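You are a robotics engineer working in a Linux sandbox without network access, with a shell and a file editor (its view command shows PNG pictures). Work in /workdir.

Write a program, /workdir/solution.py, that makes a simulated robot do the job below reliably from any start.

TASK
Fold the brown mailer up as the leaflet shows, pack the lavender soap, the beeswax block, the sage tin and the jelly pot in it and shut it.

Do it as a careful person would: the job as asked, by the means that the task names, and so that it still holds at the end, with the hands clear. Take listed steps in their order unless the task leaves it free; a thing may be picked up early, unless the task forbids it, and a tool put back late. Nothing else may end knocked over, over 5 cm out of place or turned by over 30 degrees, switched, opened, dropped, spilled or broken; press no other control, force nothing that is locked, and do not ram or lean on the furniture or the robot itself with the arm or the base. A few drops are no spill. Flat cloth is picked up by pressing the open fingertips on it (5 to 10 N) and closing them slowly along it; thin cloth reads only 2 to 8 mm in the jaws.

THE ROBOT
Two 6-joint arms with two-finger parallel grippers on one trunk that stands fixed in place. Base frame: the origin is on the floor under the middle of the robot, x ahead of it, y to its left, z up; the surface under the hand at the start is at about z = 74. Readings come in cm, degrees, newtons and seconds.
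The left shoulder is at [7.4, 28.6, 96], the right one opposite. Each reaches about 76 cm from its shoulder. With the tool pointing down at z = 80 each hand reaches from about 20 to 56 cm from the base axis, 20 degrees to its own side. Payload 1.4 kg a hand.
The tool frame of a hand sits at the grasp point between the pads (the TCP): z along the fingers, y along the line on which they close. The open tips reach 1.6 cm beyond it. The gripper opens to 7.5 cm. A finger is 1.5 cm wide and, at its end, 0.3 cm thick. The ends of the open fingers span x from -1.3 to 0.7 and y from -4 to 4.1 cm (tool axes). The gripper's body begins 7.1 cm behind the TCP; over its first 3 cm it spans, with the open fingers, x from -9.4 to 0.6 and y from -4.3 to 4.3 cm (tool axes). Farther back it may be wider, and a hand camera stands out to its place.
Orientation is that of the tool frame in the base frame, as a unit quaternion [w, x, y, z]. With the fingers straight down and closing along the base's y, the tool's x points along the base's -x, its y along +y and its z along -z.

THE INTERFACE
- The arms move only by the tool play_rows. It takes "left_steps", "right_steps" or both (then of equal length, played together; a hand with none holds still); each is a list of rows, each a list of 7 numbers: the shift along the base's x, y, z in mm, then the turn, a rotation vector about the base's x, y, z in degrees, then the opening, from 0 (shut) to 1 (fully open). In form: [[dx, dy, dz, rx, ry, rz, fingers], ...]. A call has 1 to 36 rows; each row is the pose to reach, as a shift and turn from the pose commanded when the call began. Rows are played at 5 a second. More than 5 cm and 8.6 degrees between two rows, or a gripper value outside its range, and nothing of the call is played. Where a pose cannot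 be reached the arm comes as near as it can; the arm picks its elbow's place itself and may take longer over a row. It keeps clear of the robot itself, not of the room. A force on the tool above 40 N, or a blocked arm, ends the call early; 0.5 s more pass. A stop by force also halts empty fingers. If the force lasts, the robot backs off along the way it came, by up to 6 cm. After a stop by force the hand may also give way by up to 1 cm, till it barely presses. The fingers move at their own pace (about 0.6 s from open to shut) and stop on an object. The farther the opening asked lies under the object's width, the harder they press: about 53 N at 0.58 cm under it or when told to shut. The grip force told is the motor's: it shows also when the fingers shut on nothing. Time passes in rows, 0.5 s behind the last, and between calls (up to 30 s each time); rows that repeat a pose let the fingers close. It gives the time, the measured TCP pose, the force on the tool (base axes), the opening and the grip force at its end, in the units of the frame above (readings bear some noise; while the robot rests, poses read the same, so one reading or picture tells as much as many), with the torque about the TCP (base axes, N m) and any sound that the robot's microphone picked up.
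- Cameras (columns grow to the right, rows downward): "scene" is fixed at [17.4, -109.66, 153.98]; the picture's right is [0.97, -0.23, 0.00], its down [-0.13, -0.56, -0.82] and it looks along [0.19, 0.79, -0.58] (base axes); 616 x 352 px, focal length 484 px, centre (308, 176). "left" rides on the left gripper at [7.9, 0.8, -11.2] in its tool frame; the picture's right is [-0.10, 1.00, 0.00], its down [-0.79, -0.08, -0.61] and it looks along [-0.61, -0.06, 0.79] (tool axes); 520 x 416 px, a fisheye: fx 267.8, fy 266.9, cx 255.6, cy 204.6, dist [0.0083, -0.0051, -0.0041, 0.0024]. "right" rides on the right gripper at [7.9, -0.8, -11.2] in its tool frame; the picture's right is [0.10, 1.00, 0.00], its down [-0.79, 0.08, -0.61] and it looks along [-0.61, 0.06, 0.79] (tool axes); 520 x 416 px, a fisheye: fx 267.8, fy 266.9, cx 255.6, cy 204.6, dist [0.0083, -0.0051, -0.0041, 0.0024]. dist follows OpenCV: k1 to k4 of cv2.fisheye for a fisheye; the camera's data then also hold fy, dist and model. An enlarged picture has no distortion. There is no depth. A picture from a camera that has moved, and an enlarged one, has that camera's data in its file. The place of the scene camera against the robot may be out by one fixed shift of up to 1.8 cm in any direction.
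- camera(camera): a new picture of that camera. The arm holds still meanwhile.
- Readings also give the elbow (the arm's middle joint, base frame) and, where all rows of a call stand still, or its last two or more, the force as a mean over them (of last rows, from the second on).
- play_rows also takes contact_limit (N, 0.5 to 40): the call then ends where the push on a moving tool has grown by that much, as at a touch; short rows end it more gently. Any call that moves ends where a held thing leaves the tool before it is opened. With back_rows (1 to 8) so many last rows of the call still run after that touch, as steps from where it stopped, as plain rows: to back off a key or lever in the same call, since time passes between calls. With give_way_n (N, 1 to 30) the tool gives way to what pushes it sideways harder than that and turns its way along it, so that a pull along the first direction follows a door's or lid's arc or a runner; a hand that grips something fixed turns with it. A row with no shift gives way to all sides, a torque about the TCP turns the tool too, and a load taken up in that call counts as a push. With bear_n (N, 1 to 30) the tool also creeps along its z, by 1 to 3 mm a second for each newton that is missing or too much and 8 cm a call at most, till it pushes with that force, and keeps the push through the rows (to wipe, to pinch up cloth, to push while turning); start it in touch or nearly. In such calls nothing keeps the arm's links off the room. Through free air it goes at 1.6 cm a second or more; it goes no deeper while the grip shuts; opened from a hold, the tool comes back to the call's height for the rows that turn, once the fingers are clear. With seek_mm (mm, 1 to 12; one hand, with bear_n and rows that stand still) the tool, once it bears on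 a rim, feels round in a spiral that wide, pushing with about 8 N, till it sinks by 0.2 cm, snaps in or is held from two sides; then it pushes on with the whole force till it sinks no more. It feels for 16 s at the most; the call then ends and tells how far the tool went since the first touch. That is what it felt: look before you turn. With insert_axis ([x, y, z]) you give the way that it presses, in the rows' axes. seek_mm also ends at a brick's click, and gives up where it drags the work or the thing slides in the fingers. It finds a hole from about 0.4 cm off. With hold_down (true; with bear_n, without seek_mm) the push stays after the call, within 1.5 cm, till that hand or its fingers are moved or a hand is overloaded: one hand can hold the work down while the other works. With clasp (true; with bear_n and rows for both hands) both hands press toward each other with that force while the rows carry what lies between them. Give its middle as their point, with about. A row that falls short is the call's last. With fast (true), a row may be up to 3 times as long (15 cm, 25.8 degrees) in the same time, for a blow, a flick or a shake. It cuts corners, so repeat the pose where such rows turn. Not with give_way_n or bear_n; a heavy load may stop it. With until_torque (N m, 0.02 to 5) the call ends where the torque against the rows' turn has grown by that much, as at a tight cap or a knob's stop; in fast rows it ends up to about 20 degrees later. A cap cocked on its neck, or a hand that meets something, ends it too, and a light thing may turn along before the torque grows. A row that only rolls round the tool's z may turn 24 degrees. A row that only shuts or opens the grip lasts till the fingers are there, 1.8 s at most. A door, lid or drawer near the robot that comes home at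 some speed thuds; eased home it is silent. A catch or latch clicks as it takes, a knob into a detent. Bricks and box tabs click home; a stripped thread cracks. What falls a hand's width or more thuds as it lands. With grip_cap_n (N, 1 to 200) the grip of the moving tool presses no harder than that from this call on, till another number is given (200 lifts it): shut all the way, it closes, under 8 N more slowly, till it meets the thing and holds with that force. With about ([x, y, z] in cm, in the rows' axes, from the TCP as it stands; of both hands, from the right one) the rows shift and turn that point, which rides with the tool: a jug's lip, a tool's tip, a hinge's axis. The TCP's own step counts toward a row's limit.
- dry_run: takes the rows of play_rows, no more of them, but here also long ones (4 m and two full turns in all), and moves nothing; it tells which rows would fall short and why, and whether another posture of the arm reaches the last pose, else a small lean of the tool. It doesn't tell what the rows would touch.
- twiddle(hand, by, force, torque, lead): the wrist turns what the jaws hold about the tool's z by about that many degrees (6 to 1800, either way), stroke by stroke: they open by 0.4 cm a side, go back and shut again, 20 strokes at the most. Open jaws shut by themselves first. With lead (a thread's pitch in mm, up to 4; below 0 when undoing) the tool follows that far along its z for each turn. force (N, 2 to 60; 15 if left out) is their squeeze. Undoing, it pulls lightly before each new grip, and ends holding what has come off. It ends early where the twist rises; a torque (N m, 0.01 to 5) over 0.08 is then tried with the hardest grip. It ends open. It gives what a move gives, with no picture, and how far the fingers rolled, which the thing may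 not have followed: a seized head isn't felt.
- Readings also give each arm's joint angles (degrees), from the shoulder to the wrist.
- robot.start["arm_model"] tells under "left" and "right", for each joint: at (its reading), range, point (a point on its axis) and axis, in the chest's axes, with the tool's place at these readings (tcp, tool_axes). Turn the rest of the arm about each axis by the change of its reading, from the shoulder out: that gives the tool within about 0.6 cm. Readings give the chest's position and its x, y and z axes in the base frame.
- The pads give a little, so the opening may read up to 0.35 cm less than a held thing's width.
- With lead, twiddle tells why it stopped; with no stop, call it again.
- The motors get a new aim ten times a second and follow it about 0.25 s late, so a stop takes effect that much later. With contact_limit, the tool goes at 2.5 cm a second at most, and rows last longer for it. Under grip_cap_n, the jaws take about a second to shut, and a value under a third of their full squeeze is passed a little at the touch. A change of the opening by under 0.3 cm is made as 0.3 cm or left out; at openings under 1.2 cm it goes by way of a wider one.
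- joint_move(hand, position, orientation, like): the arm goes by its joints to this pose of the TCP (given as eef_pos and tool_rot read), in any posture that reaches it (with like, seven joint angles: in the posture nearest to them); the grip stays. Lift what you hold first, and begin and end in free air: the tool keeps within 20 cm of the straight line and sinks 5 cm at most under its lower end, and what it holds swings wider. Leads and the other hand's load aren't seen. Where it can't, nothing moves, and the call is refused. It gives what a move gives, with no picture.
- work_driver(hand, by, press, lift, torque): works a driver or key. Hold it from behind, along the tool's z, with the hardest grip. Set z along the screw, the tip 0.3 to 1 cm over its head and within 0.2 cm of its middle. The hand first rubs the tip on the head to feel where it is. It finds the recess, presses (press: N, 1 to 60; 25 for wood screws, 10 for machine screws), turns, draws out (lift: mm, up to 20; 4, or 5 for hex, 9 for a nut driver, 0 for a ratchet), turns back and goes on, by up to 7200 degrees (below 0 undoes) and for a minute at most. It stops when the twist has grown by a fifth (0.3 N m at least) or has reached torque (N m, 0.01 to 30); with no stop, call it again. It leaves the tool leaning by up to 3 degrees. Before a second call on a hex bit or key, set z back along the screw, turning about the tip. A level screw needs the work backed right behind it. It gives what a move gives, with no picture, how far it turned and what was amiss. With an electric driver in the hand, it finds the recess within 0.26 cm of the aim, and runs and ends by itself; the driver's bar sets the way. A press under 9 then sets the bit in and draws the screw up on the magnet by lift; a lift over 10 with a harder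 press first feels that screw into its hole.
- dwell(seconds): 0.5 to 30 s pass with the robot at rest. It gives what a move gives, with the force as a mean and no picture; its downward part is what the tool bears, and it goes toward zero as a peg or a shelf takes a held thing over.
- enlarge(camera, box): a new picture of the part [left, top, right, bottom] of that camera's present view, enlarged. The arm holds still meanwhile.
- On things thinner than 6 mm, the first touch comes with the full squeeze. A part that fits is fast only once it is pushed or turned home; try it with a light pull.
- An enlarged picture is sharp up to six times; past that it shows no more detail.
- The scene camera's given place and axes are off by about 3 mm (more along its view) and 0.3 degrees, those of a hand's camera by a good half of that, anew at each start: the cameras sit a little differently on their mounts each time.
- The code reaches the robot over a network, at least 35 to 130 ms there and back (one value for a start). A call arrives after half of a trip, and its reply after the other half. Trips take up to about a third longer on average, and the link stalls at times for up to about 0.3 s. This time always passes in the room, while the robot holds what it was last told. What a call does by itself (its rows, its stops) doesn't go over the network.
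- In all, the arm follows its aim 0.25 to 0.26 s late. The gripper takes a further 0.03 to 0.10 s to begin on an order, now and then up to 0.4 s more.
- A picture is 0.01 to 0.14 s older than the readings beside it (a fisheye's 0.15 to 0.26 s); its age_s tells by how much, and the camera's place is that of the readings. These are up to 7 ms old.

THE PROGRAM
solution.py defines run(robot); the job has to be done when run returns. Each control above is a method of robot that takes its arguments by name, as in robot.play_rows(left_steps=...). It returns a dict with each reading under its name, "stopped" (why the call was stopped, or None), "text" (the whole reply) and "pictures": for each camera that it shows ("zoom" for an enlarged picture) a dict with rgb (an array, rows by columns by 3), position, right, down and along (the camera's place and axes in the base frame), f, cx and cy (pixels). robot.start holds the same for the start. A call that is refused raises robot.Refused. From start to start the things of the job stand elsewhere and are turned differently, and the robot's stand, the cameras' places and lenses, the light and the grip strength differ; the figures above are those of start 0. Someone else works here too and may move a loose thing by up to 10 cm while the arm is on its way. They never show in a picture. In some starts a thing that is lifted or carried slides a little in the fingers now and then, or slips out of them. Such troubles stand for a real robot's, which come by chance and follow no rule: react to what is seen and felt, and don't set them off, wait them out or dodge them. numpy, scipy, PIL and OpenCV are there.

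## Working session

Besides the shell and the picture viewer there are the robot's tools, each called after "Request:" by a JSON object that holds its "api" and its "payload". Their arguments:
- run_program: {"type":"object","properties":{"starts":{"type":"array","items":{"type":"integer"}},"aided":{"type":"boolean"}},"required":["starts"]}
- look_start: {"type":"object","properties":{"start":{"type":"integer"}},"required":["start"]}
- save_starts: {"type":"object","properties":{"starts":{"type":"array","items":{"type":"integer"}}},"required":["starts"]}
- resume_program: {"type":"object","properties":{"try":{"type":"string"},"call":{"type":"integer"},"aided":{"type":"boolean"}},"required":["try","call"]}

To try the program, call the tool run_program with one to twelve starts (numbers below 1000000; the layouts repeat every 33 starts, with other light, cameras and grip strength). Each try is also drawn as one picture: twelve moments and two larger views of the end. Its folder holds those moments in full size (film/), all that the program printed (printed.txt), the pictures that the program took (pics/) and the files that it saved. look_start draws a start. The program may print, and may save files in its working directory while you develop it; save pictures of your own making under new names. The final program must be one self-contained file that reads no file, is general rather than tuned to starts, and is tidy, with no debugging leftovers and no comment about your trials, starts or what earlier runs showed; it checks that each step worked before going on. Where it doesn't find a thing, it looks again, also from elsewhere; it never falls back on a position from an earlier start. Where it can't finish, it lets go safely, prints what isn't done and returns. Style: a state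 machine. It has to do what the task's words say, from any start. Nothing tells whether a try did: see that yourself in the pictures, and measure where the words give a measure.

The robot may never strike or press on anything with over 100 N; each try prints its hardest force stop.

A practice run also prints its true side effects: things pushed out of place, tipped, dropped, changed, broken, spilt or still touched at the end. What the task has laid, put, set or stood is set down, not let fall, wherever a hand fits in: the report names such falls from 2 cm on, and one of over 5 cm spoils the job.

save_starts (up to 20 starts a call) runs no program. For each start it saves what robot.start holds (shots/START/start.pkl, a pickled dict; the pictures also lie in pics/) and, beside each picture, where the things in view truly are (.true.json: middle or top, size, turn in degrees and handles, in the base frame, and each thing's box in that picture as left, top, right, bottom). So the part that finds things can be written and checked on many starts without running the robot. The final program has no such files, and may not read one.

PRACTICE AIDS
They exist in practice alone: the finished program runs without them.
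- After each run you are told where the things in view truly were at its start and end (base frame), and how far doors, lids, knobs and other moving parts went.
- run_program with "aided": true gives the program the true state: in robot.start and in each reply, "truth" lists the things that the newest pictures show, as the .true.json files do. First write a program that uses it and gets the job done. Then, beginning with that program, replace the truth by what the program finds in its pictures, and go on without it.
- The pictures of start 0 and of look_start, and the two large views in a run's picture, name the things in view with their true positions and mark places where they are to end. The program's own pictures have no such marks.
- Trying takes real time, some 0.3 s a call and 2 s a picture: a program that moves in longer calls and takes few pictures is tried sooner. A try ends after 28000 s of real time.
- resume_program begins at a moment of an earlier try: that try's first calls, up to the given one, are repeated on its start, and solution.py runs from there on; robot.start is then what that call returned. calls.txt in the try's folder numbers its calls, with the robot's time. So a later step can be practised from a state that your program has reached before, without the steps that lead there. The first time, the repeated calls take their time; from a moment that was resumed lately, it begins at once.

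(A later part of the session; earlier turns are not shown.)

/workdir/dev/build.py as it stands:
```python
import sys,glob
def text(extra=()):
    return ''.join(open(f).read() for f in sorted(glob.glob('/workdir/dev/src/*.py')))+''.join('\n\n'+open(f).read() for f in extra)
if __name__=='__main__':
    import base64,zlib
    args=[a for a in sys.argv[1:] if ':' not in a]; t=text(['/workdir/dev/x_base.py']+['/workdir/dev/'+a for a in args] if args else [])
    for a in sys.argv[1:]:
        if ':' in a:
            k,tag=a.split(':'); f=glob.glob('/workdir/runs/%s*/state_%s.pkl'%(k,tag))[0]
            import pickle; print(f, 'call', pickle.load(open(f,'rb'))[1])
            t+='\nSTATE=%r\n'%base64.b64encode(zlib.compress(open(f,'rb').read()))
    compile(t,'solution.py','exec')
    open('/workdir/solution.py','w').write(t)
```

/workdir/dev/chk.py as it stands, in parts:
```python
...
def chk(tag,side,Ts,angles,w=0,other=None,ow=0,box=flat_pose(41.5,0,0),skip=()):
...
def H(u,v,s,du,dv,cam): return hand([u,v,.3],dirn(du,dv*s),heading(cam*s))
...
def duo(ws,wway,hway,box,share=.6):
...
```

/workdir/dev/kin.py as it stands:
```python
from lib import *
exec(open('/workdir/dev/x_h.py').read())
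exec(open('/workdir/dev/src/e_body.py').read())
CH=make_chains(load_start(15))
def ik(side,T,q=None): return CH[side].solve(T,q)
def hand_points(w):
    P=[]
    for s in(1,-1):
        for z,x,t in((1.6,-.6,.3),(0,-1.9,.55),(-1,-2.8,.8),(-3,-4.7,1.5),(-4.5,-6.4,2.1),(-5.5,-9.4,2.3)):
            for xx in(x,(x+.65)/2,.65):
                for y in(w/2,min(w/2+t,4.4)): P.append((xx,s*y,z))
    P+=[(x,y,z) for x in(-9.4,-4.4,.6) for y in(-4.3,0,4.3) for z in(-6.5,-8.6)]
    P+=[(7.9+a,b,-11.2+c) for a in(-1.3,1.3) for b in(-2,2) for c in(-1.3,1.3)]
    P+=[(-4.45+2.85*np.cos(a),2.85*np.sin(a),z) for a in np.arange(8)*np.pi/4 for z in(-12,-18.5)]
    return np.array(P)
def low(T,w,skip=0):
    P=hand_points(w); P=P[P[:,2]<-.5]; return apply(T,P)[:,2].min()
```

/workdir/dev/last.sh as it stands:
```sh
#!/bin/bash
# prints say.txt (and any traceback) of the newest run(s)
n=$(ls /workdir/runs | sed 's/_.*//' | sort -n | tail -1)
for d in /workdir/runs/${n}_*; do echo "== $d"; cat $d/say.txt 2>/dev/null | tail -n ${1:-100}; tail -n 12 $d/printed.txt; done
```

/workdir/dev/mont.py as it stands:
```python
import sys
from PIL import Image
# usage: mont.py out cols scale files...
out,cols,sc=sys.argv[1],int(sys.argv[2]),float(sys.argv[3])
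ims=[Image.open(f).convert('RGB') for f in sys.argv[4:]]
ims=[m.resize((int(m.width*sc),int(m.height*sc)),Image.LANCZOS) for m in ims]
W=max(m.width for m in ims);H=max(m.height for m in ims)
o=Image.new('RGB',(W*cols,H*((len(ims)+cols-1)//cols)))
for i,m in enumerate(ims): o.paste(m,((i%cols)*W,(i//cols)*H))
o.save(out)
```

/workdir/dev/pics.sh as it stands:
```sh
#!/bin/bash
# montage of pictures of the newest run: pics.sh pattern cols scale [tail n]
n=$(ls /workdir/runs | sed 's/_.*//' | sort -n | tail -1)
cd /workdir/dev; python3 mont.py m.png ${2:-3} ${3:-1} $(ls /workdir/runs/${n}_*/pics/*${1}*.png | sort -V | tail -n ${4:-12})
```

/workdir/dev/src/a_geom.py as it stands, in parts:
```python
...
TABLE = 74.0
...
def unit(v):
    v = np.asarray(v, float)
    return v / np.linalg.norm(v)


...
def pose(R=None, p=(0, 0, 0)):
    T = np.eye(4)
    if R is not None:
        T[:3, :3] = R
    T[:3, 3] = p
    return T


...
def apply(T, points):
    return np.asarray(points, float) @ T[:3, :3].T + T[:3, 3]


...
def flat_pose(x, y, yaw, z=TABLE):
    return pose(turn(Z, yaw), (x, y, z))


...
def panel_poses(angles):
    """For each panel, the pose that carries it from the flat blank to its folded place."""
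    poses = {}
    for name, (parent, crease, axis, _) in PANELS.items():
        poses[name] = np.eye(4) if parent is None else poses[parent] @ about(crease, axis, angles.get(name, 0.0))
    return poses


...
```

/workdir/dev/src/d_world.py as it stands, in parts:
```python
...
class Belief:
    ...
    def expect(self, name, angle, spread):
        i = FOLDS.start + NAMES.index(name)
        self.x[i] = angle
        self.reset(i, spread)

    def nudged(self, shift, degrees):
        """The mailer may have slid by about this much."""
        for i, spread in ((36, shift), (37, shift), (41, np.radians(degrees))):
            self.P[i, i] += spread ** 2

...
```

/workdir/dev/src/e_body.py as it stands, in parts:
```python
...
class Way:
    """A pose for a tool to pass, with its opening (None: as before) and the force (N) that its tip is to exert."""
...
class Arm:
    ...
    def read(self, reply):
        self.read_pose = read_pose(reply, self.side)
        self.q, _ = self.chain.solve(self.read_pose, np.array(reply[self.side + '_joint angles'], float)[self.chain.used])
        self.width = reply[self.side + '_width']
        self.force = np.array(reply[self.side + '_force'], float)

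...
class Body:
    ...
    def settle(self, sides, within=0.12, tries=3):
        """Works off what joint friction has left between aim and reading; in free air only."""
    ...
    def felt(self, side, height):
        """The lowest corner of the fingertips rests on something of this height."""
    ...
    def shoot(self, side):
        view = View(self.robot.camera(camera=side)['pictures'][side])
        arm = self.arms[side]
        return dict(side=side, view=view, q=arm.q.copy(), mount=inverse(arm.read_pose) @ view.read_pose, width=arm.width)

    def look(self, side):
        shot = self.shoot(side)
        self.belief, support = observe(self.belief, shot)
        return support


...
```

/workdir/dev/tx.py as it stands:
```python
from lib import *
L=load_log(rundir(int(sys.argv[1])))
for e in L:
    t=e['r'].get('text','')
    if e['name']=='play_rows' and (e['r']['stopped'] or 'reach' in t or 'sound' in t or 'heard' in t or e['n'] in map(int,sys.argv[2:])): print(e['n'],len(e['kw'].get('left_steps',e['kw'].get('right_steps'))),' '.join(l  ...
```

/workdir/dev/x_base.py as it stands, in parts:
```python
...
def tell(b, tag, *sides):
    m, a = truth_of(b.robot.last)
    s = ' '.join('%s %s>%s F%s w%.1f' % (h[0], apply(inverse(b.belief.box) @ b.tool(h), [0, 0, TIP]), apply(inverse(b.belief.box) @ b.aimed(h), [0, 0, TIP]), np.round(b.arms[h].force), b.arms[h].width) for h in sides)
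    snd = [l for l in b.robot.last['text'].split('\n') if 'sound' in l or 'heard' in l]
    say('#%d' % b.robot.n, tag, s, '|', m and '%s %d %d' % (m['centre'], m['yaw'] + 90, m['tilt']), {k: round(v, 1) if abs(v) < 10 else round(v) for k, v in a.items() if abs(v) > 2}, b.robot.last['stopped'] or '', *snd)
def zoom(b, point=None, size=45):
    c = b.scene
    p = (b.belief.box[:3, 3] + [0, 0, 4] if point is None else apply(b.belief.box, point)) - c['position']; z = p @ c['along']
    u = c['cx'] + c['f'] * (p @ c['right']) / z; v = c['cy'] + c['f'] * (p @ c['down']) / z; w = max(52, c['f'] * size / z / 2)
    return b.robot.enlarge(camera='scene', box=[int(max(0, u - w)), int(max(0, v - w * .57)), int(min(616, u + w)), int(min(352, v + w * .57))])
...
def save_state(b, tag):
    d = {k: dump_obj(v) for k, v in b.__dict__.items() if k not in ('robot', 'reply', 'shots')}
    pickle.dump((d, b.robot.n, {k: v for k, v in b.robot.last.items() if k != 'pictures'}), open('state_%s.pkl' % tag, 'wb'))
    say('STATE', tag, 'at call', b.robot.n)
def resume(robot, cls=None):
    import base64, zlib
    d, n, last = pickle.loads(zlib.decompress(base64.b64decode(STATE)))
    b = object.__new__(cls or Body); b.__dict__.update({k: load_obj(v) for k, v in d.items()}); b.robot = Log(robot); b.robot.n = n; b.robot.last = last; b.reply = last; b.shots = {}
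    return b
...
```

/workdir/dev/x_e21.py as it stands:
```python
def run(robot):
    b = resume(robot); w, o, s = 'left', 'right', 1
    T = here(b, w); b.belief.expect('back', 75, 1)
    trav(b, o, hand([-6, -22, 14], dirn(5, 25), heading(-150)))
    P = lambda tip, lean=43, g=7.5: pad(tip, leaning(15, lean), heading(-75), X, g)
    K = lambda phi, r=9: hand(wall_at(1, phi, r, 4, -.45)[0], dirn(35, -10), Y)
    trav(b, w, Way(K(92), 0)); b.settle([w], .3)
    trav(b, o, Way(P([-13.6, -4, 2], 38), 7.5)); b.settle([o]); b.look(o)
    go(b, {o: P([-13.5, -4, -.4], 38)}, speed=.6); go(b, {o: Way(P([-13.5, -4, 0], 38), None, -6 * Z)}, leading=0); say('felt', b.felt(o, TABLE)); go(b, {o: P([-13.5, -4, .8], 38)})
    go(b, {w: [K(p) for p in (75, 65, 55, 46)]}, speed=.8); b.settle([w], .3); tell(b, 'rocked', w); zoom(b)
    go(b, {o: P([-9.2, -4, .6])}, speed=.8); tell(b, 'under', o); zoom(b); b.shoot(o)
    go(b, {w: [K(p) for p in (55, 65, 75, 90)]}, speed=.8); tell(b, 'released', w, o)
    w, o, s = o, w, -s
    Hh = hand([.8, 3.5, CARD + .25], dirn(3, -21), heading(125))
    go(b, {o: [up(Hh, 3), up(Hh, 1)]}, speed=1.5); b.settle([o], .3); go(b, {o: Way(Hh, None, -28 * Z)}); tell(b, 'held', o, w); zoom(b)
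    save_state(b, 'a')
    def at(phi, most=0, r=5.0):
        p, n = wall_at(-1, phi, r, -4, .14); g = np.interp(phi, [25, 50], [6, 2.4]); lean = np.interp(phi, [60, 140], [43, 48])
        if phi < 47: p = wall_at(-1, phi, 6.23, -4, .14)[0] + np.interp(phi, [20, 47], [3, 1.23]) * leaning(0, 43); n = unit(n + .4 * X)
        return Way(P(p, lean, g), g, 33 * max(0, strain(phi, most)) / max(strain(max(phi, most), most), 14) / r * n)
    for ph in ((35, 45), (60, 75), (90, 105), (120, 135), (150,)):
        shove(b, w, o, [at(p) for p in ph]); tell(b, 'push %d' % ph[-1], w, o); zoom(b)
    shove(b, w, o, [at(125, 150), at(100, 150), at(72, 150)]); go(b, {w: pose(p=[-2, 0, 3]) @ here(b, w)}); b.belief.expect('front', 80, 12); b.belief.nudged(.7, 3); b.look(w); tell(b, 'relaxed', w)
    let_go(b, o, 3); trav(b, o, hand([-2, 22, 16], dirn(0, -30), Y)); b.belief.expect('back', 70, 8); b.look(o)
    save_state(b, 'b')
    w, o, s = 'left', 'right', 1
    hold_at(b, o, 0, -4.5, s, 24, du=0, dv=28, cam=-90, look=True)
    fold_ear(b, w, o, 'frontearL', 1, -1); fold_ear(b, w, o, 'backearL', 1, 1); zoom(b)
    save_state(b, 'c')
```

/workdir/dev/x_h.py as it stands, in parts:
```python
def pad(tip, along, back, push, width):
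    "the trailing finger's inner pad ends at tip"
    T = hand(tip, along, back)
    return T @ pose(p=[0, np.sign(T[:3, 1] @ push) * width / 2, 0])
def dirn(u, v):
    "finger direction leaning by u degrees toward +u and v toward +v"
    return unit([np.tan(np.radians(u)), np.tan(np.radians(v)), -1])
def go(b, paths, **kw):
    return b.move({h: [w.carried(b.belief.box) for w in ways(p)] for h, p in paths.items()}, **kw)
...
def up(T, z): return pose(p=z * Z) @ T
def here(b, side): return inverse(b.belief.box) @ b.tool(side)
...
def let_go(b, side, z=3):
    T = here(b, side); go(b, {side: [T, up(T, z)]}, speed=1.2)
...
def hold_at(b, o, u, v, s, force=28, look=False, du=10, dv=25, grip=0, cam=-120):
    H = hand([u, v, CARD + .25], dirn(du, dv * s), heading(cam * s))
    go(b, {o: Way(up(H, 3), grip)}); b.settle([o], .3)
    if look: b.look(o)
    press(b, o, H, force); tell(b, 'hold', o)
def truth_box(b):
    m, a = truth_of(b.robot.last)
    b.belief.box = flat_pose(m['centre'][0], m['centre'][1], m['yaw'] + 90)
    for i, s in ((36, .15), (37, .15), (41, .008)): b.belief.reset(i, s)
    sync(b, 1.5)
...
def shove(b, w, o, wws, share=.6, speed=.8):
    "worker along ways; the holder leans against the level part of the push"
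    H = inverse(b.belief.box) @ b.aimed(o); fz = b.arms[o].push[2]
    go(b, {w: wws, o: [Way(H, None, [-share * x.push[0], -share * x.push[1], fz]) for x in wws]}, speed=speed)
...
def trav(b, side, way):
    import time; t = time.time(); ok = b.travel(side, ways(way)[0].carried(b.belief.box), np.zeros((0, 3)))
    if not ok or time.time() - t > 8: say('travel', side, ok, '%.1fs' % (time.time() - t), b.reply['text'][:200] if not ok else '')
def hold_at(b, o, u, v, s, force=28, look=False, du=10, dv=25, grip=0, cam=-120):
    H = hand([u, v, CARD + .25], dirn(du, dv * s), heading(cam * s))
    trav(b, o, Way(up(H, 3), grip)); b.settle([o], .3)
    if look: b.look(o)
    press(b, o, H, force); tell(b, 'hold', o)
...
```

```bash
cd /workdir/dev; ./last.sh; python3 tx.py 42; ./pics.sh zoom 4 0.6 12
```

```text
== /workdir/runs/042_start15
travel left True 8.0s 
   #139 look r 0.81 [40.7 -0.8] 4.1 
felt -0.17006441956706908
#143 rocked l [11.9  4.1  7.1]>[12.1  4.   6.9] F[-3.  2.  1.] w0.0 | [41.0, -0.8, 75.6] 4 14 {'wingL': 17, 'back': 63} 
#145 under r [-10.9  -3.4   2.5]>[-10.9  -3.4   2.5] F[-2.  0.  3.] w7.5 | [41.0, -0.8, 75.7] 4 14 {'wingL': 17, 'back': 63} stopped in row 5 (right hand): the force on the tool passed its limit at 48 N (the readings are from after the stop); the commanded pose is now the measured one
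#148 released l [5.  4.5 9.2]>[5.7 4.  9.1] F[ 2. -2. -1.] w0.0 r [-11.   -3.4   2.5]>[-10.9  -3.4   2.5] F[-2.  0.  3.] w7.5 | [41.1, -0.6, 74.2] 2 0 {'wingL': 17, 'back': 63} 
#152 held l [-1.   5.  -0.3]>[0.8 3.5 0.5] F[ 2. -4. 27.] w0.0 r [-10.9  -3.4   2.5]>[-10.9  -3.4   2.5] F[-1.  0.  1.] w7.5 | [41.1, -0.6, 74.1] 2 0 {'back': 63, 'wingL': 17} 
STATE a at call 153
#154 push 45 r [-5.8 -3.   7.1]>[-8.6 -3.7  4.5] F[ 1.  1. -1.] w3.1 l [-1.4  5.  -0.7]>[0.8 3.5 0.5] F[ 3. -2. 27.] w0.0 | [41.1, -0.6, 74.1] 2 0 {'back': 63, 'wingL': 17} 
#156 push 75 r [-4.1 -3.4  8.4]>[-6.7 -3.8  5.8] F[-1. -0. -2.] w2.4 l [-1.5  4.9 -0.6]>[0.8 3.5 0.5] F[ 5. -3. 25.] w0.0 | [41.1, -0.6, 74.1] 2 0 {'back': 63, 'wingL': 17} 
#158 push 105 r [-2.7 -4.2  6.8]>[-4.2 -3.8  5.9] F[-2. -2.  2.] w2.4 l [-1.4  4.9 -0.6]>[0.8 3.5 0.5] F[ 5. -3. 27.] w0.0 | [41.1, -0.6, 74.1] 2 0 {'back': 63} 
#160 push 135 r [-1.9 -5.1  3.6]>[-1.9 -3.8  4.7] F[-1. -1.  2.] w2.4 l [-1.4  4.9 -0.5]>[0.8 3.5 0.5] F[ 5. -2. 26.] w0.0 | [41.1, -0.6, 74.1] 2 0 {'back': 63} 
#162 push 150 r [-2.  -5.4  1.6]>[-1.1 -3.8  3.7] F[-2. -1.  1.] w2.4 l [-1.3  5.  -0.5]>[0.8 3.5 0.5] F[ 3. -2. 28.] w0.0 | [41.1, -0.6, 74.1] 2 0 {'back': 63} 
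   #166 look r 0.21 [40.7 -0.8] 4.1 front 80~12(0)
#166 relaxed r [-8.2 -4.2  8.6]>[-8.8 -4.2  8.4] F[ 2.  2. -0.] w2.4 | [41.1, -0.6, 74.1] 2 0 {'back': 63, 'wingL': 17} 
   #169 look l 0.59 [41.  -0.6] 2.3 front 80~12(0) back 63~1(63)
STATE b at call 169
   #172 look r 0.4 [40.9 -0.6] 1.9 front 80~12(0)
press miss 0.08
#174 hold r [-1.3 -5.5  0.1]>[-0.8 -5.1  0.6] F[ 0.  2. 18.] w0.0 | [41.1, -0.5, 74.1] 2 0 {'back': 63} 
   #179 look l 0.74 [41.  -0.7] 2.1 front 80~12(0)
#180 behind l [-8.8 14.1  3.6]>[-8.1 13.6  3.2] F[0. 0. 0.] w0.0 | [41.1, -0.5, 74.1] 2 0 {'back': 63} 
#181 half l [-2.5 10.4  5.5]>[-2.5 11.1  4.2] F[-4.  1.  1.] w0.0 | [41.1, -0.5, 74.1] 2 0 {'back': 63} 
#182 over l [-6.4  6.3  4. ]>[-4.1  6.1  3.9] F[1. 0. 0.] w0.0 | [41.1, -0.5, 74.1] 2 0 {'back': 63} 
   #186 look l 0.64 [41.  -0.5] 2.0 front 80~12(0) frontearL 86~15(-0)
#186 ear done l [-3.9 17.2  7.6]>[-3.7 17.   7.1] F[ 1. -0.  0.] w0.0 | [41.1, -0.5, 74.1] 2 0 {'back': 63} 
   #191 look l 0.54 [41.  -0.5] 2.0 front 80~12(0) frontearL 86~15(?)
#192 behind l [ 8.3 15.   2.2]>[ 9.1 13.6  2.5] F[ 3.  2. -2.] w0.0 | [41.1, -0.5, 74.1] 2 0 {'back': 63, 'wingL': 17} 
#193 half l [ 3.1 10.6  5.5]>[ 4.2 11.1  4.9] F[ 3.  0. -1.] w0.0 | [41.1, -0.5, 74.1] 2 0 {'backearL': 79, 'wingL': 17, 'back': 68} 
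#194 over l [5.  6.6 4.9]>[5.3 6.  4.3] F[-2.  3.  1.] w0.0 | [41.1, -0.5, 74.1] 2 0 {'backearL': 129, 'wingL': 17, 'back': 63} 
   #198 look l 0.6 [41.1 -0.5] 1.7 front 80~12(0) frontearL 86~15(?) backearL 71~3(66)
#198 ear done l [ 3.9 17.2  9.3]>[ 4.2 16.9  8.8] F[ 0. -1. -0.] w0.0 | [41.1, -0.5, 74.1] 2 0 {'back': 62, 'backearL': 66, 'wingL': 17} 
STATE c at call 199
141 3 right hand out of reach, approached as far as the arm can: row 2 (row 2: the arm would meet the robot's body; short by 0.7 cm and 2.0 degrees)
145 5 stops so far: 1, the hardest at 48 N stopped in row 5 (right hand): the force on the tool passed its limit at 48 N (the readings are from after the stop); the commanded pose is now the measured one
```

```bash
cd /workdir/dev; python3 - <<'E'
t=open('x_e21.py').read().split('\n')
t[2]="    truth_box(b); b.belief.expect('back', 73, 1); b.belief.expect('front', 0, .2)"
t[3]=""
t[7]="    trav(b, o, Way(P([-13.6, -4, 1.6], 40), 7.5)); b.settle([o]); b.look(o); go(b, {o: P([-13.6, -4, 1.5], 40)}); b.settle([o])"
t[8]=""
t='\n'.join(t).replace("(75, 65, 55, 46)","(75, 65, 55, 42)").replace("P([-9.2, -4, .6])}, speed=.8)","P([-9.4, -4, 1.5])}, speed=.8, contact_limit=12)")
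t=t.replace("((35, 45), (60, 75)","((40, 50), (60, 75)")
open('x_e21.py','w').write(t)
E
python3 build.py x_h.py x_e21.py 041:b
```

```text
/workdir/runs/041_start15/state_b.pkl call 175
```

Request:
{"api": "resume_program", "payload": {"try": "041_start15", "call": 175, "aided": true}}

```text
start 15: the program ran to its end; ended at 373 s after 73 calls; force stops 0; side effects: gift box is still touched; picture: runs/043_start15/film.png
truly, at the start (base frame, cm): brown mailer middle [34.4, 0.3, 74.1], turned -90.0 degrees; lavender soap middle [55.4, -23.8, 75.2], turned -66.0 degrees; brown mailer inside top [34.8, 0.3, 74.3], turned -90.0 degrees; beeswax block middle [42.8, 37.0, 75.0], turned -31.0 degrees; sage tin middle [64.9, 20.8, 75.2], turned 13.0 degrees; jelly pot middle [63.5, -21.9, 75.9], turned -15.0 degrees; brown mailer left outer wall middle [34.3, 13.3, 74.1], turned to 0.0 degrees (shut 90.0, open 0.0); brown mailer right outer wall middle [34.5, -12.7, 74.1], turned to 0.0 degrees (shut 90.0, open 0.0); brown mailer left wall top middle [34.3, 16.8, 74.1], turned to 0.0 degrees (shut 90.0, open 0.0); brown mailer left front ear middle [25.2, 12.5, 74.1], turned to -0.0 degrees (shut 90.0, open 0.0); brown mailer right wall top middle [34.5, -16.1, 74.1], turned to 0.0 degrees (shut 90.0, open 0.0); brown mailer right front ear middle [25.3, -12.0, 74.1], turned to -0.0 degrees (shut 90.0, open 0.0); brown mailer left inner wall middle [34.3, 20.3, 74.1], turned to 0.0 degrees (shut 90.0, open 0.0); brown mailer right inner wall middle [34.6, -19.6, 74.1], turned to 0.0 degrees (shut 90.0, open 0.0); brown mailer right back ear middle [43.7, -11.8, 74.1], turned to 0.0 degrees (shut 90.0, open 0.0); brown mailer front wall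 middle [25.1, 0.3, 74.1], turned to 0.0 degrees (shut 90.0, open 0.0)
truly, at the end (base frame, cm): brown mailer middle [44.1, -1.0, 74.1], turned -87.0 degrees; lavender soap middle [55.4, -23.8, 75.2], turned -66.0 degrees; brown mailer inside top [44.5, -1.0, 74.3], turned -87.0 degrees; beeswax block middle [42.8, 37.0, 75.0], turned -31.0 degrees; sage tin middle [64.9, 20.8, 75.2], turned 13.0 degrees; jelly pot middle [63.5, -21.9, 75.9], turned -15.0 degrees; brown mailer right outer wall middle [44.8, -14.0, 74.2], turned to 0.0 degrees (shut 90.0, open 0.0); brown mailer front wall middle [36.5, -1.4, 76.9], turned to 61.7 degrees (shut 90.0, open 0.0); brown mailer left back ear middle [49.3, 9.5, 78.1], turned to 73.2 degrees (shut 90.0, open 0.0); brown mailer right front ear middle [37.1, -13.6, 76.8], turned to -1.0 degrees (shut 90.0, open 0.0); brown mailer left lid wing middle [56.4, 10.6, 84.6], turned to 12.0 degrees (shut 90.0, open 0.0); brown mailer back wall middle [52.1, -0.6, 76.7], turned to 55.1 degrees (shut 90.0, open 0.0); brown mailer left wall top middle [43.3, 15.5, 74.2], turned to 1.1 degrees (shut 90.0, open 0.0); brown mailer left inner wall middle [43.2, 18.9, 74.3], turned to 1.0 degrees (shut 90.0, open 0.0); brown mailer right back ear middle [52.6, -12.9, 76.6], turned to -1.3 degrees (shut 90.0, open 0.0); brown mailer left outer wall middle [43.5, 12.0, 74.2], turned to 0.0 degrees (shut 90.0, open 0.0)
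truly, parts that move: brown mailer left outer wall turns from 90 (shut) to 0 (open) degrees: 0 at the start, 0 to 0.8 on the way, 0 at the end; brown mailer right outer wall turns from 90 (shut) to 0 (open) degrees: 0 at the start, 0 to 0.8 on the way, 0 at the end; brown mailer left wall top turns from 90 (shut) to 0 (open) degrees: 0 at the start, 0 to 1.3 on the way, 1.1 at the end; brown mailer left front ear turns from 90 (shut) to 0 (open) degrees: -0 at the start, -8.3 to 145.9 on the way, 74.3 at the end; brown mailer right wall top turns from 90 (shut) to 0 (open) degrees: 0 at the start, 0 to 0.9 on the way, 0.9 at the end; brown mailer right front ear turns from 90 (shut) to 0 (open) degrees: -0 at the start, -8.3 to 1.2 on the way, -1 at the end; brown mailer left inner wall turns from 90 (shut) to 0 (open) degrees: 0 at the start, 0 to 1.1 on the way, 1 at the end; brown mailer right inner wall turns from 90 (shut) to 0 (open) degrees: 0 at the start, 0 to 0.1 on the way, 0.1 at the end
```

```bash
cd /workdir/dev; ./last.sh; python3 tx.py 43; ./pics.sh zoom 4 0.6 12
```

```text
== /workdir/runs/043_start15
travel left False 1.6s time: 286.2
left_eef_pos: [46.32, 3.9, 85.21]
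left_tool_rot: [0.266, 0.653, 0.695, 0.143]
left_force: [-2.7, 2.9, 0.4]
left_ft_torque: [0.03, 0.04, -0.01]
left_width: 0.0
left_grip_force: 36.0
left_jo
   #181 look r 0.89 [43.6 -1.4] 5.9 
#189 rocked l [12.5  4.   6. ]>[12.5  4.   6.5] F[ 2. -3. -1.] w0.0 | [44.4, -1.0, 76.2] 3 19 {'back': 63, 'wingL': 12} 
#191 under r [-6.6 -2.9  4.8]>[-6.8 -3.3  4. ] F[-2. -2.  1.] w7.5 | [44.4, -1.0, 76.2] 3 19 {'back': 63, 'wingL': 12} 
#194 released l [6.3 3.9 8.5]>[5.7 4.  9.1] F[ 3. -2. -0.] w0.0 r [-6.6 -2.9  4.8]>[-6.8 -3.3  4. ] F[-2. -0.  2.] w7.5 | [44.3, -1.0, 75.6] 3 13 {'back': 63, 'wingL': 12} 
#199 held l [ 0.3  3.6 -0.5]>[0.8 3.5 0.5] F[ 1. -2. 27.] w0.0 r [-7.2 -2.9  3.9]>[-6.8 -3.3  4. ] F[-2. -1. -3.] w7.5 | [44.1, -1.0, 74.1] 3 0 {'front': 25, 'back': 63} 
STATE a at call 200
#201 push 50 r [-7.4 -3.4  5.7]>[-8.6 -3.8  4.7] F[ 0.  2. -7.] w2.4 l [-0.   3.5 -0.7]>[0.8 3.5 0.5] F[ 4. -2. 26.] w0.0 | [44.1, -1.0, 74.1] 3 0 {'front': 58, 'back': 63, 'wingL': 12} 
#203 push 75 r [-5.8 -3.6  6.8]>[-6.8 -3.8  5.8] F[-4. -1. -5.] w2.4 l [-0.   3.3 -0.6]>[0.8 3.5 0.5] F[ 7. -3. 26.] w0.0 | [44.1, -1.0, 74.1] 3 0 {'front': 77, 'back': 63, 'wingL': 12} 
#205 push 105 r [-3.  -3.4  7.4]>[-4.2 -3.8  5.9] F[-4. -2.  2.] w2.4 l [-0.1  3.4 -0.8]>[0.8 3.5 0.5] F[ 4. -2. 24.] w0.0 | [44.1, -1.0, 74.1] 3 0 {'front': 106, 'back': 63} 
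#207 push 135 r [-0.9 -3.4  6.1]>[-1.9 -3.8  4.7] F[-3. -1.  5.] w2.4 l [-0.   3.5 -0.7]>[0.8 3.5 0.5] F[ 3. -2. 26.] w0.0 | [44.1, -1.0, 74.1] 3 0 {'front': 131, 'back': 63} 
#209 push 150 r [-0.3 -3.4  5.3]>[-1.1 -3.8  3.7] F[-5. -2.  9.] w2.4 l [ 0.1  3.6 -0.7]>[0.8 3.5 0.5] F[ 3. -3. 26.] w0.0 | [44.1, -1.0, 74.1] 3 0 {'front': 140, 'back': 63, 'frontearL': -7.7, 'frontearR': -7.7} 
   #213 look r 0.29 [43.6 -1.4] 5.9 front 80~12(73)
#213 relaxed r [-7.7 -2.7 10.7]>[-8.4 -3.3  9.5] F[ 1.  0. -0.] w2.4 | [44.1, -1.0, 74.1] 3 0 {'front': 73, 'back': 63, 'wingL': 12} 
   #216 look l 0.85 [43.8 -1. ] 3.1 front 73~1(73) back 62~1(63)
STATE b at call 216
   #221 look r 0.6 [44.  -1.1] 2.9 
press miss -0.12
#223 hold r [-1.3 -4.7  0.1]>[-0.7 -4.5  0.6] F[ 3.  3. 14.] w0.0 | [44.1, -1.0, 74.1] 3 0 {'front': 73, 'back': 63} 
   #228 look l 0.83 [44.1 -1.2] 2.9 
#229 behind l [-8.2 13.7  2.6]>[-8.5 13.7  2.8] F[-3.  1.  2.] w0.0 | [44.1, -1.0, 74.1] 3 0 {'frontearL': 3.0, 'front': 73, 'back': 63} 
#230 half l [-2.1 10.2  5. ]>[-3.3 11.2  4.5] F[-3.  2.  0.] w0.0 | [44.1, -1.0, 74.1] 3 0 {'frontearL': 85, 'front': 77, 'back': 63} 
#231 over l [-5.2  5.8  3.8]>[-4.6  6.1  4.1] F[ 1. -0.  0.] w0.0 | [44.1, -1.0, 74.1] 3 0 {'frontearL': 146, 'front': 62, 'back': 63} 
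   #235 look l 0.68 [43.9 -0.8] 2.7 frontearL 86~15(74)
#235 ear done l [-2.7 16.2  6.4]>[-3.4 16.4  6.6] F[ 0. -0. -3.] w0.0 | [44.1, -1.0, 74.1] 3 0 {'front': 62, 'frontearL': 74, 'back': 63} 
   #240 look l 0.67 [44.  -0.9] 2.7 frontearL 86~15(?)
#241 behind l [ 9.7 14.6  1.6]>[ 9.1 13.6  2.5] F[ 4.  3. -1.] w0.0 | [44.1, -1.0, 74.1] 3 0 {'backearL': -4.2, 'front': 62, 'back': 63, 'wingL': 12} 
#242 half l [ 4.1 10.2  4.5]>[ 4.3 11.1  5. ] F[ 2.  1. -2.] w0.0 | [44.1, -1.0, 74.1] 3 0 {'backearL': 80, 'front': 62, 'frontearL': 74, 'wingL': 12, 'back': 66} 
#243 over l [6.4 6.  4.5]>[5.3 6.  4.3] F[-2.  2.  2.] w0.0 | [44.1, -1.0, 74.1] 3 0 {'backearL': 143, 'back': 54, 'front': 62, 'wingL': 12, 'frontearL': 74} 
   #247 look l 0.59 [44.2 -1. ] 2.3 frontearL 70~3(?) backearL 90~5(73)
#247 ear done l [ 6.1 16.5  8. ]>[ 5.2 16.6  8.3] F[ 0. -0. -2.] w0.0 | [44.1, -1.0, 74.1] 3 0 {'front': 62, 'backearL': 73, 'wingL': 12, 'back': 55} 
STATE c at call 248
176 10 left hand out of reach, approached as far as the arm can: row 10 (row 10: the arm would meet the other arm; short by 1.7 cm and 3.0 degrees)
```

```bash
cd /workdir/dev
cat >> x_h.py <<'E'
def flap_way(side, al, be, lean, w, F, r=4.3, u=-1, off=.15):
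    s = 1 if side == 'L' else -1; T = panel_poses({'outer' + side: al, 'top' + side: be / 2, 'inner' + side: be / 2})['inner' + side]
    n = T[:3, 2]; t = -s * T[:3, 1] * np.interp(al + be, [150, 200], [.4, 0])
    return Way(pad(apply(T, [u, s * (16.81 + r), -off]), dirn(3, -lean * s), -X, s * Y, w), w, F * (n + t))
E
cat > x_e22.py <<'E'
def run(robot):
    b = resume(robot); w, o, s, S = 'left', 'right', 1, 'L'
    truth_box(b); let_go(b, o, 2)
    hold_at(b, o, -2.5, -3, s, 24, du=8, dv=15, cam=180)
    p = -s * Y; e = np.array([-.5, 22.87 * s, .05]); L = lambda tip: pad(tip, unit(-Z + np.tan(np.radians(10)) * p), -X, p, 3)
    trav(b, w, Way(L(e - .9 * p + 1.5 * Z), 3)); b.settle([w]); b.belief.nudged(.2, .7); b.look(w)
    go(b, {w: [L(e - .9 * p - .5 * Z)]}, speed=.5); go(b, {w: Way(L(e - .9 * p), 3, -6 * Z)}, leading=0); m = b.felt(w, TABLE); F = 4
    for f in (4, 2.5, 1, -.5, -2):
        go(b, {w: Way(L(e), 3, F * p - f * Z)}, speed=.5, leading=0); d = (here(b, w)[:3, 3] - L(e)[:3, 3]) @ p; tell(b, 'slide %.1f d=%.2f' % (f, d), w)
        if d > 0: break
    def arc(al, be, f, z, dz=0):
        T = panel_poses({'outer' + S: al, 'top' + S: be / 2, 'inner' + S: be / 2})['inner' + S]
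        return Way(L(apply(T, e) - dz * Z), 3, f * p + z * Z)
    go(b, {w: [arc(3, 4, F, 4), arc(10, 12, F, 4), arc(25, 16, F, 3)]}, speed=.8, ramp=4, leading=0); tell(b, 'lifted', w); zoom(b)
    go(b, {w: [arc(40, 16, 3.5, 2, .2), arc(55, 16, 3, 1, .6), arc(70, 16, 2.5, 0, 1), arc(85, 16, 2.5, 0, 1.4)]}, speed=1.2); tell(b, 'up', w); zoom(b)
    go(b, {w: [arc(60, 10, 1, 0, 1.4), arc(35, 4, 0, 0, 1), up(arc(30, 4, 0, 0).T, 3)]}, speed=1.5); tell(b, 'off', w)
    b.belief.expect('outer' + S, 45, 10); b.belief.expect('top' + S, 2, 2.5); b.belief.expect('inner' + S, 2, 2.5)
    W = lambda *a, **k: flap_way(S, *a, **k)
    trav(b, w, W(25, 4, 35, 0, 0, r=8)); b.settle([w], .3); b.look(w)
    save_state(b, 'a')
    for row in (((30, 4, 35, 0, 0), (60, 8, 32, 0, 1.5), (88, 18, 28, 0, 3)), ((92, 35, 22, 0, 5), (92, 55, 15, 0, 6)), ((92, 72, 8, 3, 6), (92, 88, 0, 6.8, 6)), ((91, 105, 0, 6.2, 6), (90, 120, 0, 5, 6)), ((90, 135, 0, 4.1, 5), (90, 150, 0, 3.1, 4)), ((90, 165, 0, 2.1, 2), (90, 180, 0, .9, 0))):
        shove(b, w, o, [W(*a) for a in row]); tell(b, 'roll %d' % row[-1][1], w); zoom(b)
    go(b, {w: W(90, 180, 0, .6, 0)}, hold=3); tell(b, 'squeezed', w)
    for dv in (.6, -.6, 0): go(b, {w: pose(p=dv * Y) @ W(90, 180, 0, .6, 0).T}, speed=.5); tell(b, 'wiggle', w)
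    go(b, {w: Way(W(90, 180, 0, .9, 0).T, 4)}, hold=2); let_go(b, w, 8); tell(b, 'open', w); zoom(b); b.shoot(w)
    save_state(b, 'b')
E
python3 build.py x_h.py x_e22.py 043:c
cat > k3.py <<'E'
from chk import *
B=flat_pose(44,-1,3); Hh=Way(H(-2.5,-3,1,8,15,180),0,-24*Z); A={'front':75,'back':78,'frontearL':88,'backearL':88,'frontearR':88,'backearR':88}
chk('hold','right',Hh.T,A,box=B)
for a in ((25,4,35,0,0),(88,18,28,0,3),(92,55,15,0,6),(92,88,0,6.8,6),(90,120,0,5,6),(90,180,0,.9,0)):
    w=flap_way('L',*a); chk(str(a[:2]),'left',w.T,{**A,'outerL':a[0],'topL':a[1]/2,'innerL':a[1]/2},a[3],box=B); print(np.round(duo('left',[w],Hh,B),1))
E
python3 k3.py
```

```text
/workdir/runs/043_start15/state_c.pkl call 248
hold           ik [61] j4 plate 15.1 table 1.4 hands [] {'floor': 0.2, 'frontearR': 0.9}
(25, 4)        ik [53] j5 plate 15.9 table 6.1 hands [] {'innerL': -0.3}
[21.4 24.2 21.4 15.9 53.3]
(88, 18)       ik [46] j4 plate 17.4 table 12.6 hands [] {'innerL': 0.0}
[10.  11.7  9.2 17.3 47. ]
(92, 55)       ik [38] j4 plate 17.5 table 10.9 hands [] {'innerL': 0.2}
[ 6.6  8.8  6.8 16.8 38.6]
(92, 88)       ik [30] j4 plate 17.1 table 8.5 hands [] {'tuck': 0.6, 'innerL': 0.3}
[ 5.1  8.9  6.  16.7 30.2]
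(90, 120)      ik [33] j4 plate 16.9 table 6.2 hands [] {'lid': 0.6, 'tuck': -0.1, 'outerL': 0.3, 'topL': 0.4, 'innerL': 0.4, 'frontearL': 0.5, 'wingL': 0.6}
[ 4.7  9.5  5.9 16.4 33.9]
(90, 180)      ik [39] j4 plate 16.8 table 3.4 hands [] {'lid': -0.1, 'tuck': -0.7, 'outerL': -0.2, 'topL': -0.2, 'innerL': 0.1, 'frontearL': -0.0, 'backearL': -0.1, 'wingL': 0.1}
[ 6.   8.9  6.  16.8 40. ]
```

Request:
{"api": "resume_program", "payload": {"try": "043_start15", "call": 248, "aided": true}}

```text
start 15: the program ran to its end; ended at 437 s after 44 calls; force stops 0; side effects: gift box is still touched; gift box left inner is still touched; picture: runs/044_start15/film.png
truly, at the start (base frame, cm): brown mailer middle [34.4, 0.3, 74.1], turned -90.0 degrees; lavender soap middle [55.4, -23.8, 75.2], turned -66.0 degrees; brown mailer inside top [34.8, 0.3, 74.3], turned -90.0 degrees; beeswax block middle [42.8, 37.0, 75.0], turned -31.0 degrees; sage tin middle [64.9, 20.8, 75.2], turned 13.0 degrees; jelly pot middle [63.5, -21.9, 75.9], turned -15.0 degrees; brown mailer left outer wall middle [34.3, 13.3, 74.1], turned to 0.0 degrees (shut 90.0, open 0.0); brown mailer right outer wall middle [34.5, -12.7, 74.1], turned to 0.0 degrees (shut 90.0, open 0.0); brown mailer left wall top middle [34.3, 16.8, 74.1], turned to 0.0 degrees (shut 90.0, open 0.0); brown mailer left front ear middle [25.2, 12.5, 74.1], turned to -0.0 degrees (shut 90.0, open 0.0); brown mailer right wall top middle [34.5, -16.1, 74.1], turned to 0.0 degrees (shut 90.0, open 0.0); brown mailer right front ear middle [25.3, -12.0, 74.1], turned to -0.0 degrees (shut 90.0, open 0.0); brown mailer left inner wall middle [34.3, 20.3, 74.1], turned to 0.0 degrees (shut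 90.0, open 0.0); brown mailer right inner wall middle [34.6, -19.6, 74.1], turned to 0.0 degrees (shut 90.0, open 0.0); brown mailer right back ear middle [43.7, -11.8, 74.1], turned to 0.0 degrees (shut 90.0, open 0.0); brown mailer front wall middle [25.1, 0.3, 74.1], turned to 0.0 degrees (shut 90.0, open 0.0)
truly, at the end (base frame, cm): brown mailer middle [44.1, -1.1, 74.1], turned -87.0 degrees; lavender soap middle [55.4, -23.8, 75.2], turned -66.0 degrees; brown mailer inside top [44.5, -1.1, 74.3], turned -87.0 degrees; beeswax block middle [42.8, 37.0, 75.0], turned -31.0 degrees; sage tin middle [64.9, 20.8, 75.2], turned 13.0 degrees; jelly pot middle [63.5, -21.9, 75.9], turned -15.0 degrees; brown mailer left inner wall middle [43.6, 9.3, 83.4], turned to 28.9 degrees (shut 90.0, open 0.0); brown mailer front wall middle [36.2, -1.5, 76.8], turned to 56.5 degrees (shut 90.0, open 0.0); brown mailer left wall top middle [43.5, 10.9, 80.4], turned to 22.1 degrees (shut 90.0, open 0.0); brown mailer right front ear middle [36.8, -13.7, 76.6], turned to -1.0 degrees (shut 90.0, open 0.0); brown mailer right outer wall middle [44.7, -14.1, 74.2], turned to 0.0 degrees (shut 90.0, open 0.0); brown mailer left front ear middle [38.1, 8.2, 78.2], turned to 88.3 degrees (shut 90.0, open 0.0); brown mailer left outer wall middle [43.6, 9.8, 77.1], turned to 70.0 degrees (shut 90.0, open 0.0); brown mailer left back ear middle [49.3, 8.8, 78.2], turned to 88.1 degrees (shut 90.0, open 0.0); brown mailer back wall middle [52.1, -0.7, 76.7], turned to 54.4 degrees (shut 90.0, open 0.0); brown mailer right wall top middle [44.9, -17.6, 74.2], turned to 0.9 degrees (shut 90.0, open 0.0)
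truly, parts that move: brown mailer left outer wall turns from 90 (shut) to 0 (open) degrees: 0 at the start, 0 to 117 on the way, 70 at the end; brown mailer right outer wall turns from 90 (shut) to 0 (open) degrees: 0 at the start, 0 to 0.5 on the way, 0 at the end; brown mailer left wall top turns from 90 (shut) to 0 (open) degrees: 0 at the start, 0 to 47.7 on the way, 22.1 at the end; brown mailer left front ear turns from 90 (shut) to 0 (open) degrees: -0 at the start, -8.3 to 153.7 on the way, 88.3 at the end; brown mailer right wall top turns from 90 (shut) to 0 (open) degrees: 0 at the start, 0 to 0.9 on the way, 0.9 at the end; brown mailer right front ear turns from 90 (shut) to 0 (open) degrees: -0 at the start, -8.3 to 1.2 on the way, -1 at the end; brown mailer left inner wall turns from 90 (shut) to 0 (open) degrees: 0 at the start, 0 to 57.1 on the way, 28.9 at the end; brown mailer right inner wall turns from 90 (shut) to 0 (open) degrees: 0 at the start, 0 to 0.1 on the way, 0.1 at the end
```

```bash
cd /workdir/dev; ./last.sh | cut -c1-260; python3 tx.py 44; ./pics.sh zoom 3 0.8 9
```

```text
== /workdir/runs/044_start15
press miss -0.14
#254 hold r [-3.4 -3.7  0.1]>[-3.1 -3.4  0.4] F[ 1.  2. 15.] w0.0 | [44.1, -1.0, 74.1] 3 0 {'front': 62, 'backearL': 73, 'wingL': 12, 'back': 55} 
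   #259 look l 0.87 [44.1 -1.1] 3.1 frontearL 71~3(74)
#262 slide 4.0 d=0.58 l [-0.2 20.8  0.3]>[-0.5 21.4  0.3] F[-1.  3.  0.] w3.1 | [44.1, -1.0, 74.1] 3 0 {'front': 62, 'back': 55, 'frontearL': 74, 'backearL': 73} 
#263 lifted l [-0.  18.7  6.8]>[-0.4 19.2  7.2] F[-0.  4. -0.] w3.1 | [44.1, -1.0, 74.1] 3 0 {'innerL': 12, 'front': 62, 'topL': 13, 'outerL': 18, 'frontearL': 74, 'back': 55, 'backearL': 73} 
#265 up l [ 0.3  6.5 12.5]>[-0.5  7.8 11.9] F[-4.  2.  1.] w3.0 | [44.1, -1.1, 74.1] 3 0 {'innerL': 8.4, 'front': 62, 'topL': 9.1, 'outerL': 88, 'backearL': 89, 'frontearL': 89, 'back': 55, 'wingL': 12} 
#267 off l [ 0.  19.   9.8]>[-0.5 19.5 10.2] F[-0. -0. -2.] w3.0 | [44.1, -1.1, 74.1] 3 0 {'front': 62, 'outerL': 41, 'back': 55, 'frontearL': 74, 'backearL': 73} 
   #272 look l 0.91 [44.1 -1.1] 3.2 outerL 42~1(41)
STATE a at call 272
#273 roll 18 l [-0.6  8.7 11. ]>[-0.9  9.  11.4] F[-4.  2. -0.] w0.0 | [44.1, -1.1, 74.1] 3 0 {'innerL': 5.2, 'topL': 5.7, 'front': 62, 'outerL': 90, 'frontearL': 91, 'backearL': 91, 'back': 55, 'wingL': 12} 
#275 roll 55 l [-0.7  6.   9.1]>[-0.9  5.8  9.7] F[-3.  2.  4.] w0.0 | [44.1, -1.1, 74.1] 3 0 {'innerL': 13, 'topL': 19, 'front': 62, 'outerL': 101, 'frontearL': 113, 'backearL': 110, 'back': 56} 
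#277 roll 88 l [-0.8  8.4  7.6]>[-1.   8.2  7.2] F[-4.  2.  6.] w6.8 | [44.1, -1.1, 74.1] 3 0 {'topL': 19, 'innerL': 44, 'front': 60, 'outerL': 103, 'frontearL': 120, 'backearL': 114, 'back': 56, 'wingL': 12} 
#279 roll 120 l [-0.7  7.6  6.9]>[-1.   7.9  4.9] F[ 0. -3. 17.] w5.0 | [44.1, -1.1, 74.1] 3 0 {'topL': 19, 'innerL': 54, 'outerL': 103, 'front': 59, 'frontearL': 118, 'backearL': 115, 'back': 57, 'wingL': 12} 
#281 roll 150 l [-0.6  6.7  6.5]>[-1.   8.3  3. ] F[-1. -5. 18.] w3.2 | [44.1, -1.1, 74.1] 3 0 {'topL': 18, 'innerL': 57, 'outerL': 104, 'front': 58, 'frontearL': 121, 'backearL': 118, 'back': 58} 
#283 roll 180 l [-0.5  6.5  6.3]>[-1.   9.3  2.1] F[-1. -3. 16.] w0.9 | [44.1, -1.1, 74.1] 3 0 {'topL': 29, 'innerL': 41, 'outerL': 109, 'front': 57, 'frontearL': 137, 'backearL': 137, 'back': 57} 
#285 squeezed l [-0.6  6.3  6.1]>[-1.   9.2  2.1] F[-2. -3. 14.] w0.7 | [44.1, -1.1, 74.1] 3 0 {'topL': 28, 'innerL': 39, 'outerL': 112, 'front': 56, 'frontearL': 145, 'backearL': 144, 'back': 55} 
#286 wiggle l [-0.5  6.2  6.1]>[-1.   9.7  2.1] F[-1. -5. 13.] w0.7 | [44.1, -1.1, 74.1] 3 0 {'topL': 28, 'innerL': 36, 'outerL': 114, 'front': 55, 'frontearL': 148, 'backearL': 148, 'back': 54} 
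#287 wiggle l [-0.6  5.9  6. ]>[-1.   8.6  2.1] F[-3. -0. 14.] w0.7 | [44.1, -1.1, 74.1] 3 0 {'topL': 28, 'innerL': 35, 'outerL': 116, 'front': 54, 'frontearL': 154, 'backearL': 153, 'back': 53} 
#288 wiggle l [-0.5  5.9  6. ]>[-1.   9.1  2.1] F[-0. -4. 15.] w0.7 | [44.1, -1.1, 74.1] 3 0 {'topL': 28, 'innerL': 34, 'outerL': 117, 'front': 52, 'frontearL': 154, 'backearL': 154, 'back': 52} 
#290 open l [-0.2  6.4 12.2]>[-0.5  6.8 12.7] F[ 1.  1. -1.] w4.0 | [44.1, -1.1, 74.1] 3 0 {'innerL': 29, 'front': 56, 'topL': 22, 'frontearL': 88, 'outerL': 70, 'backearL': 88, 'back': 54} 
STATE b at call 292
```

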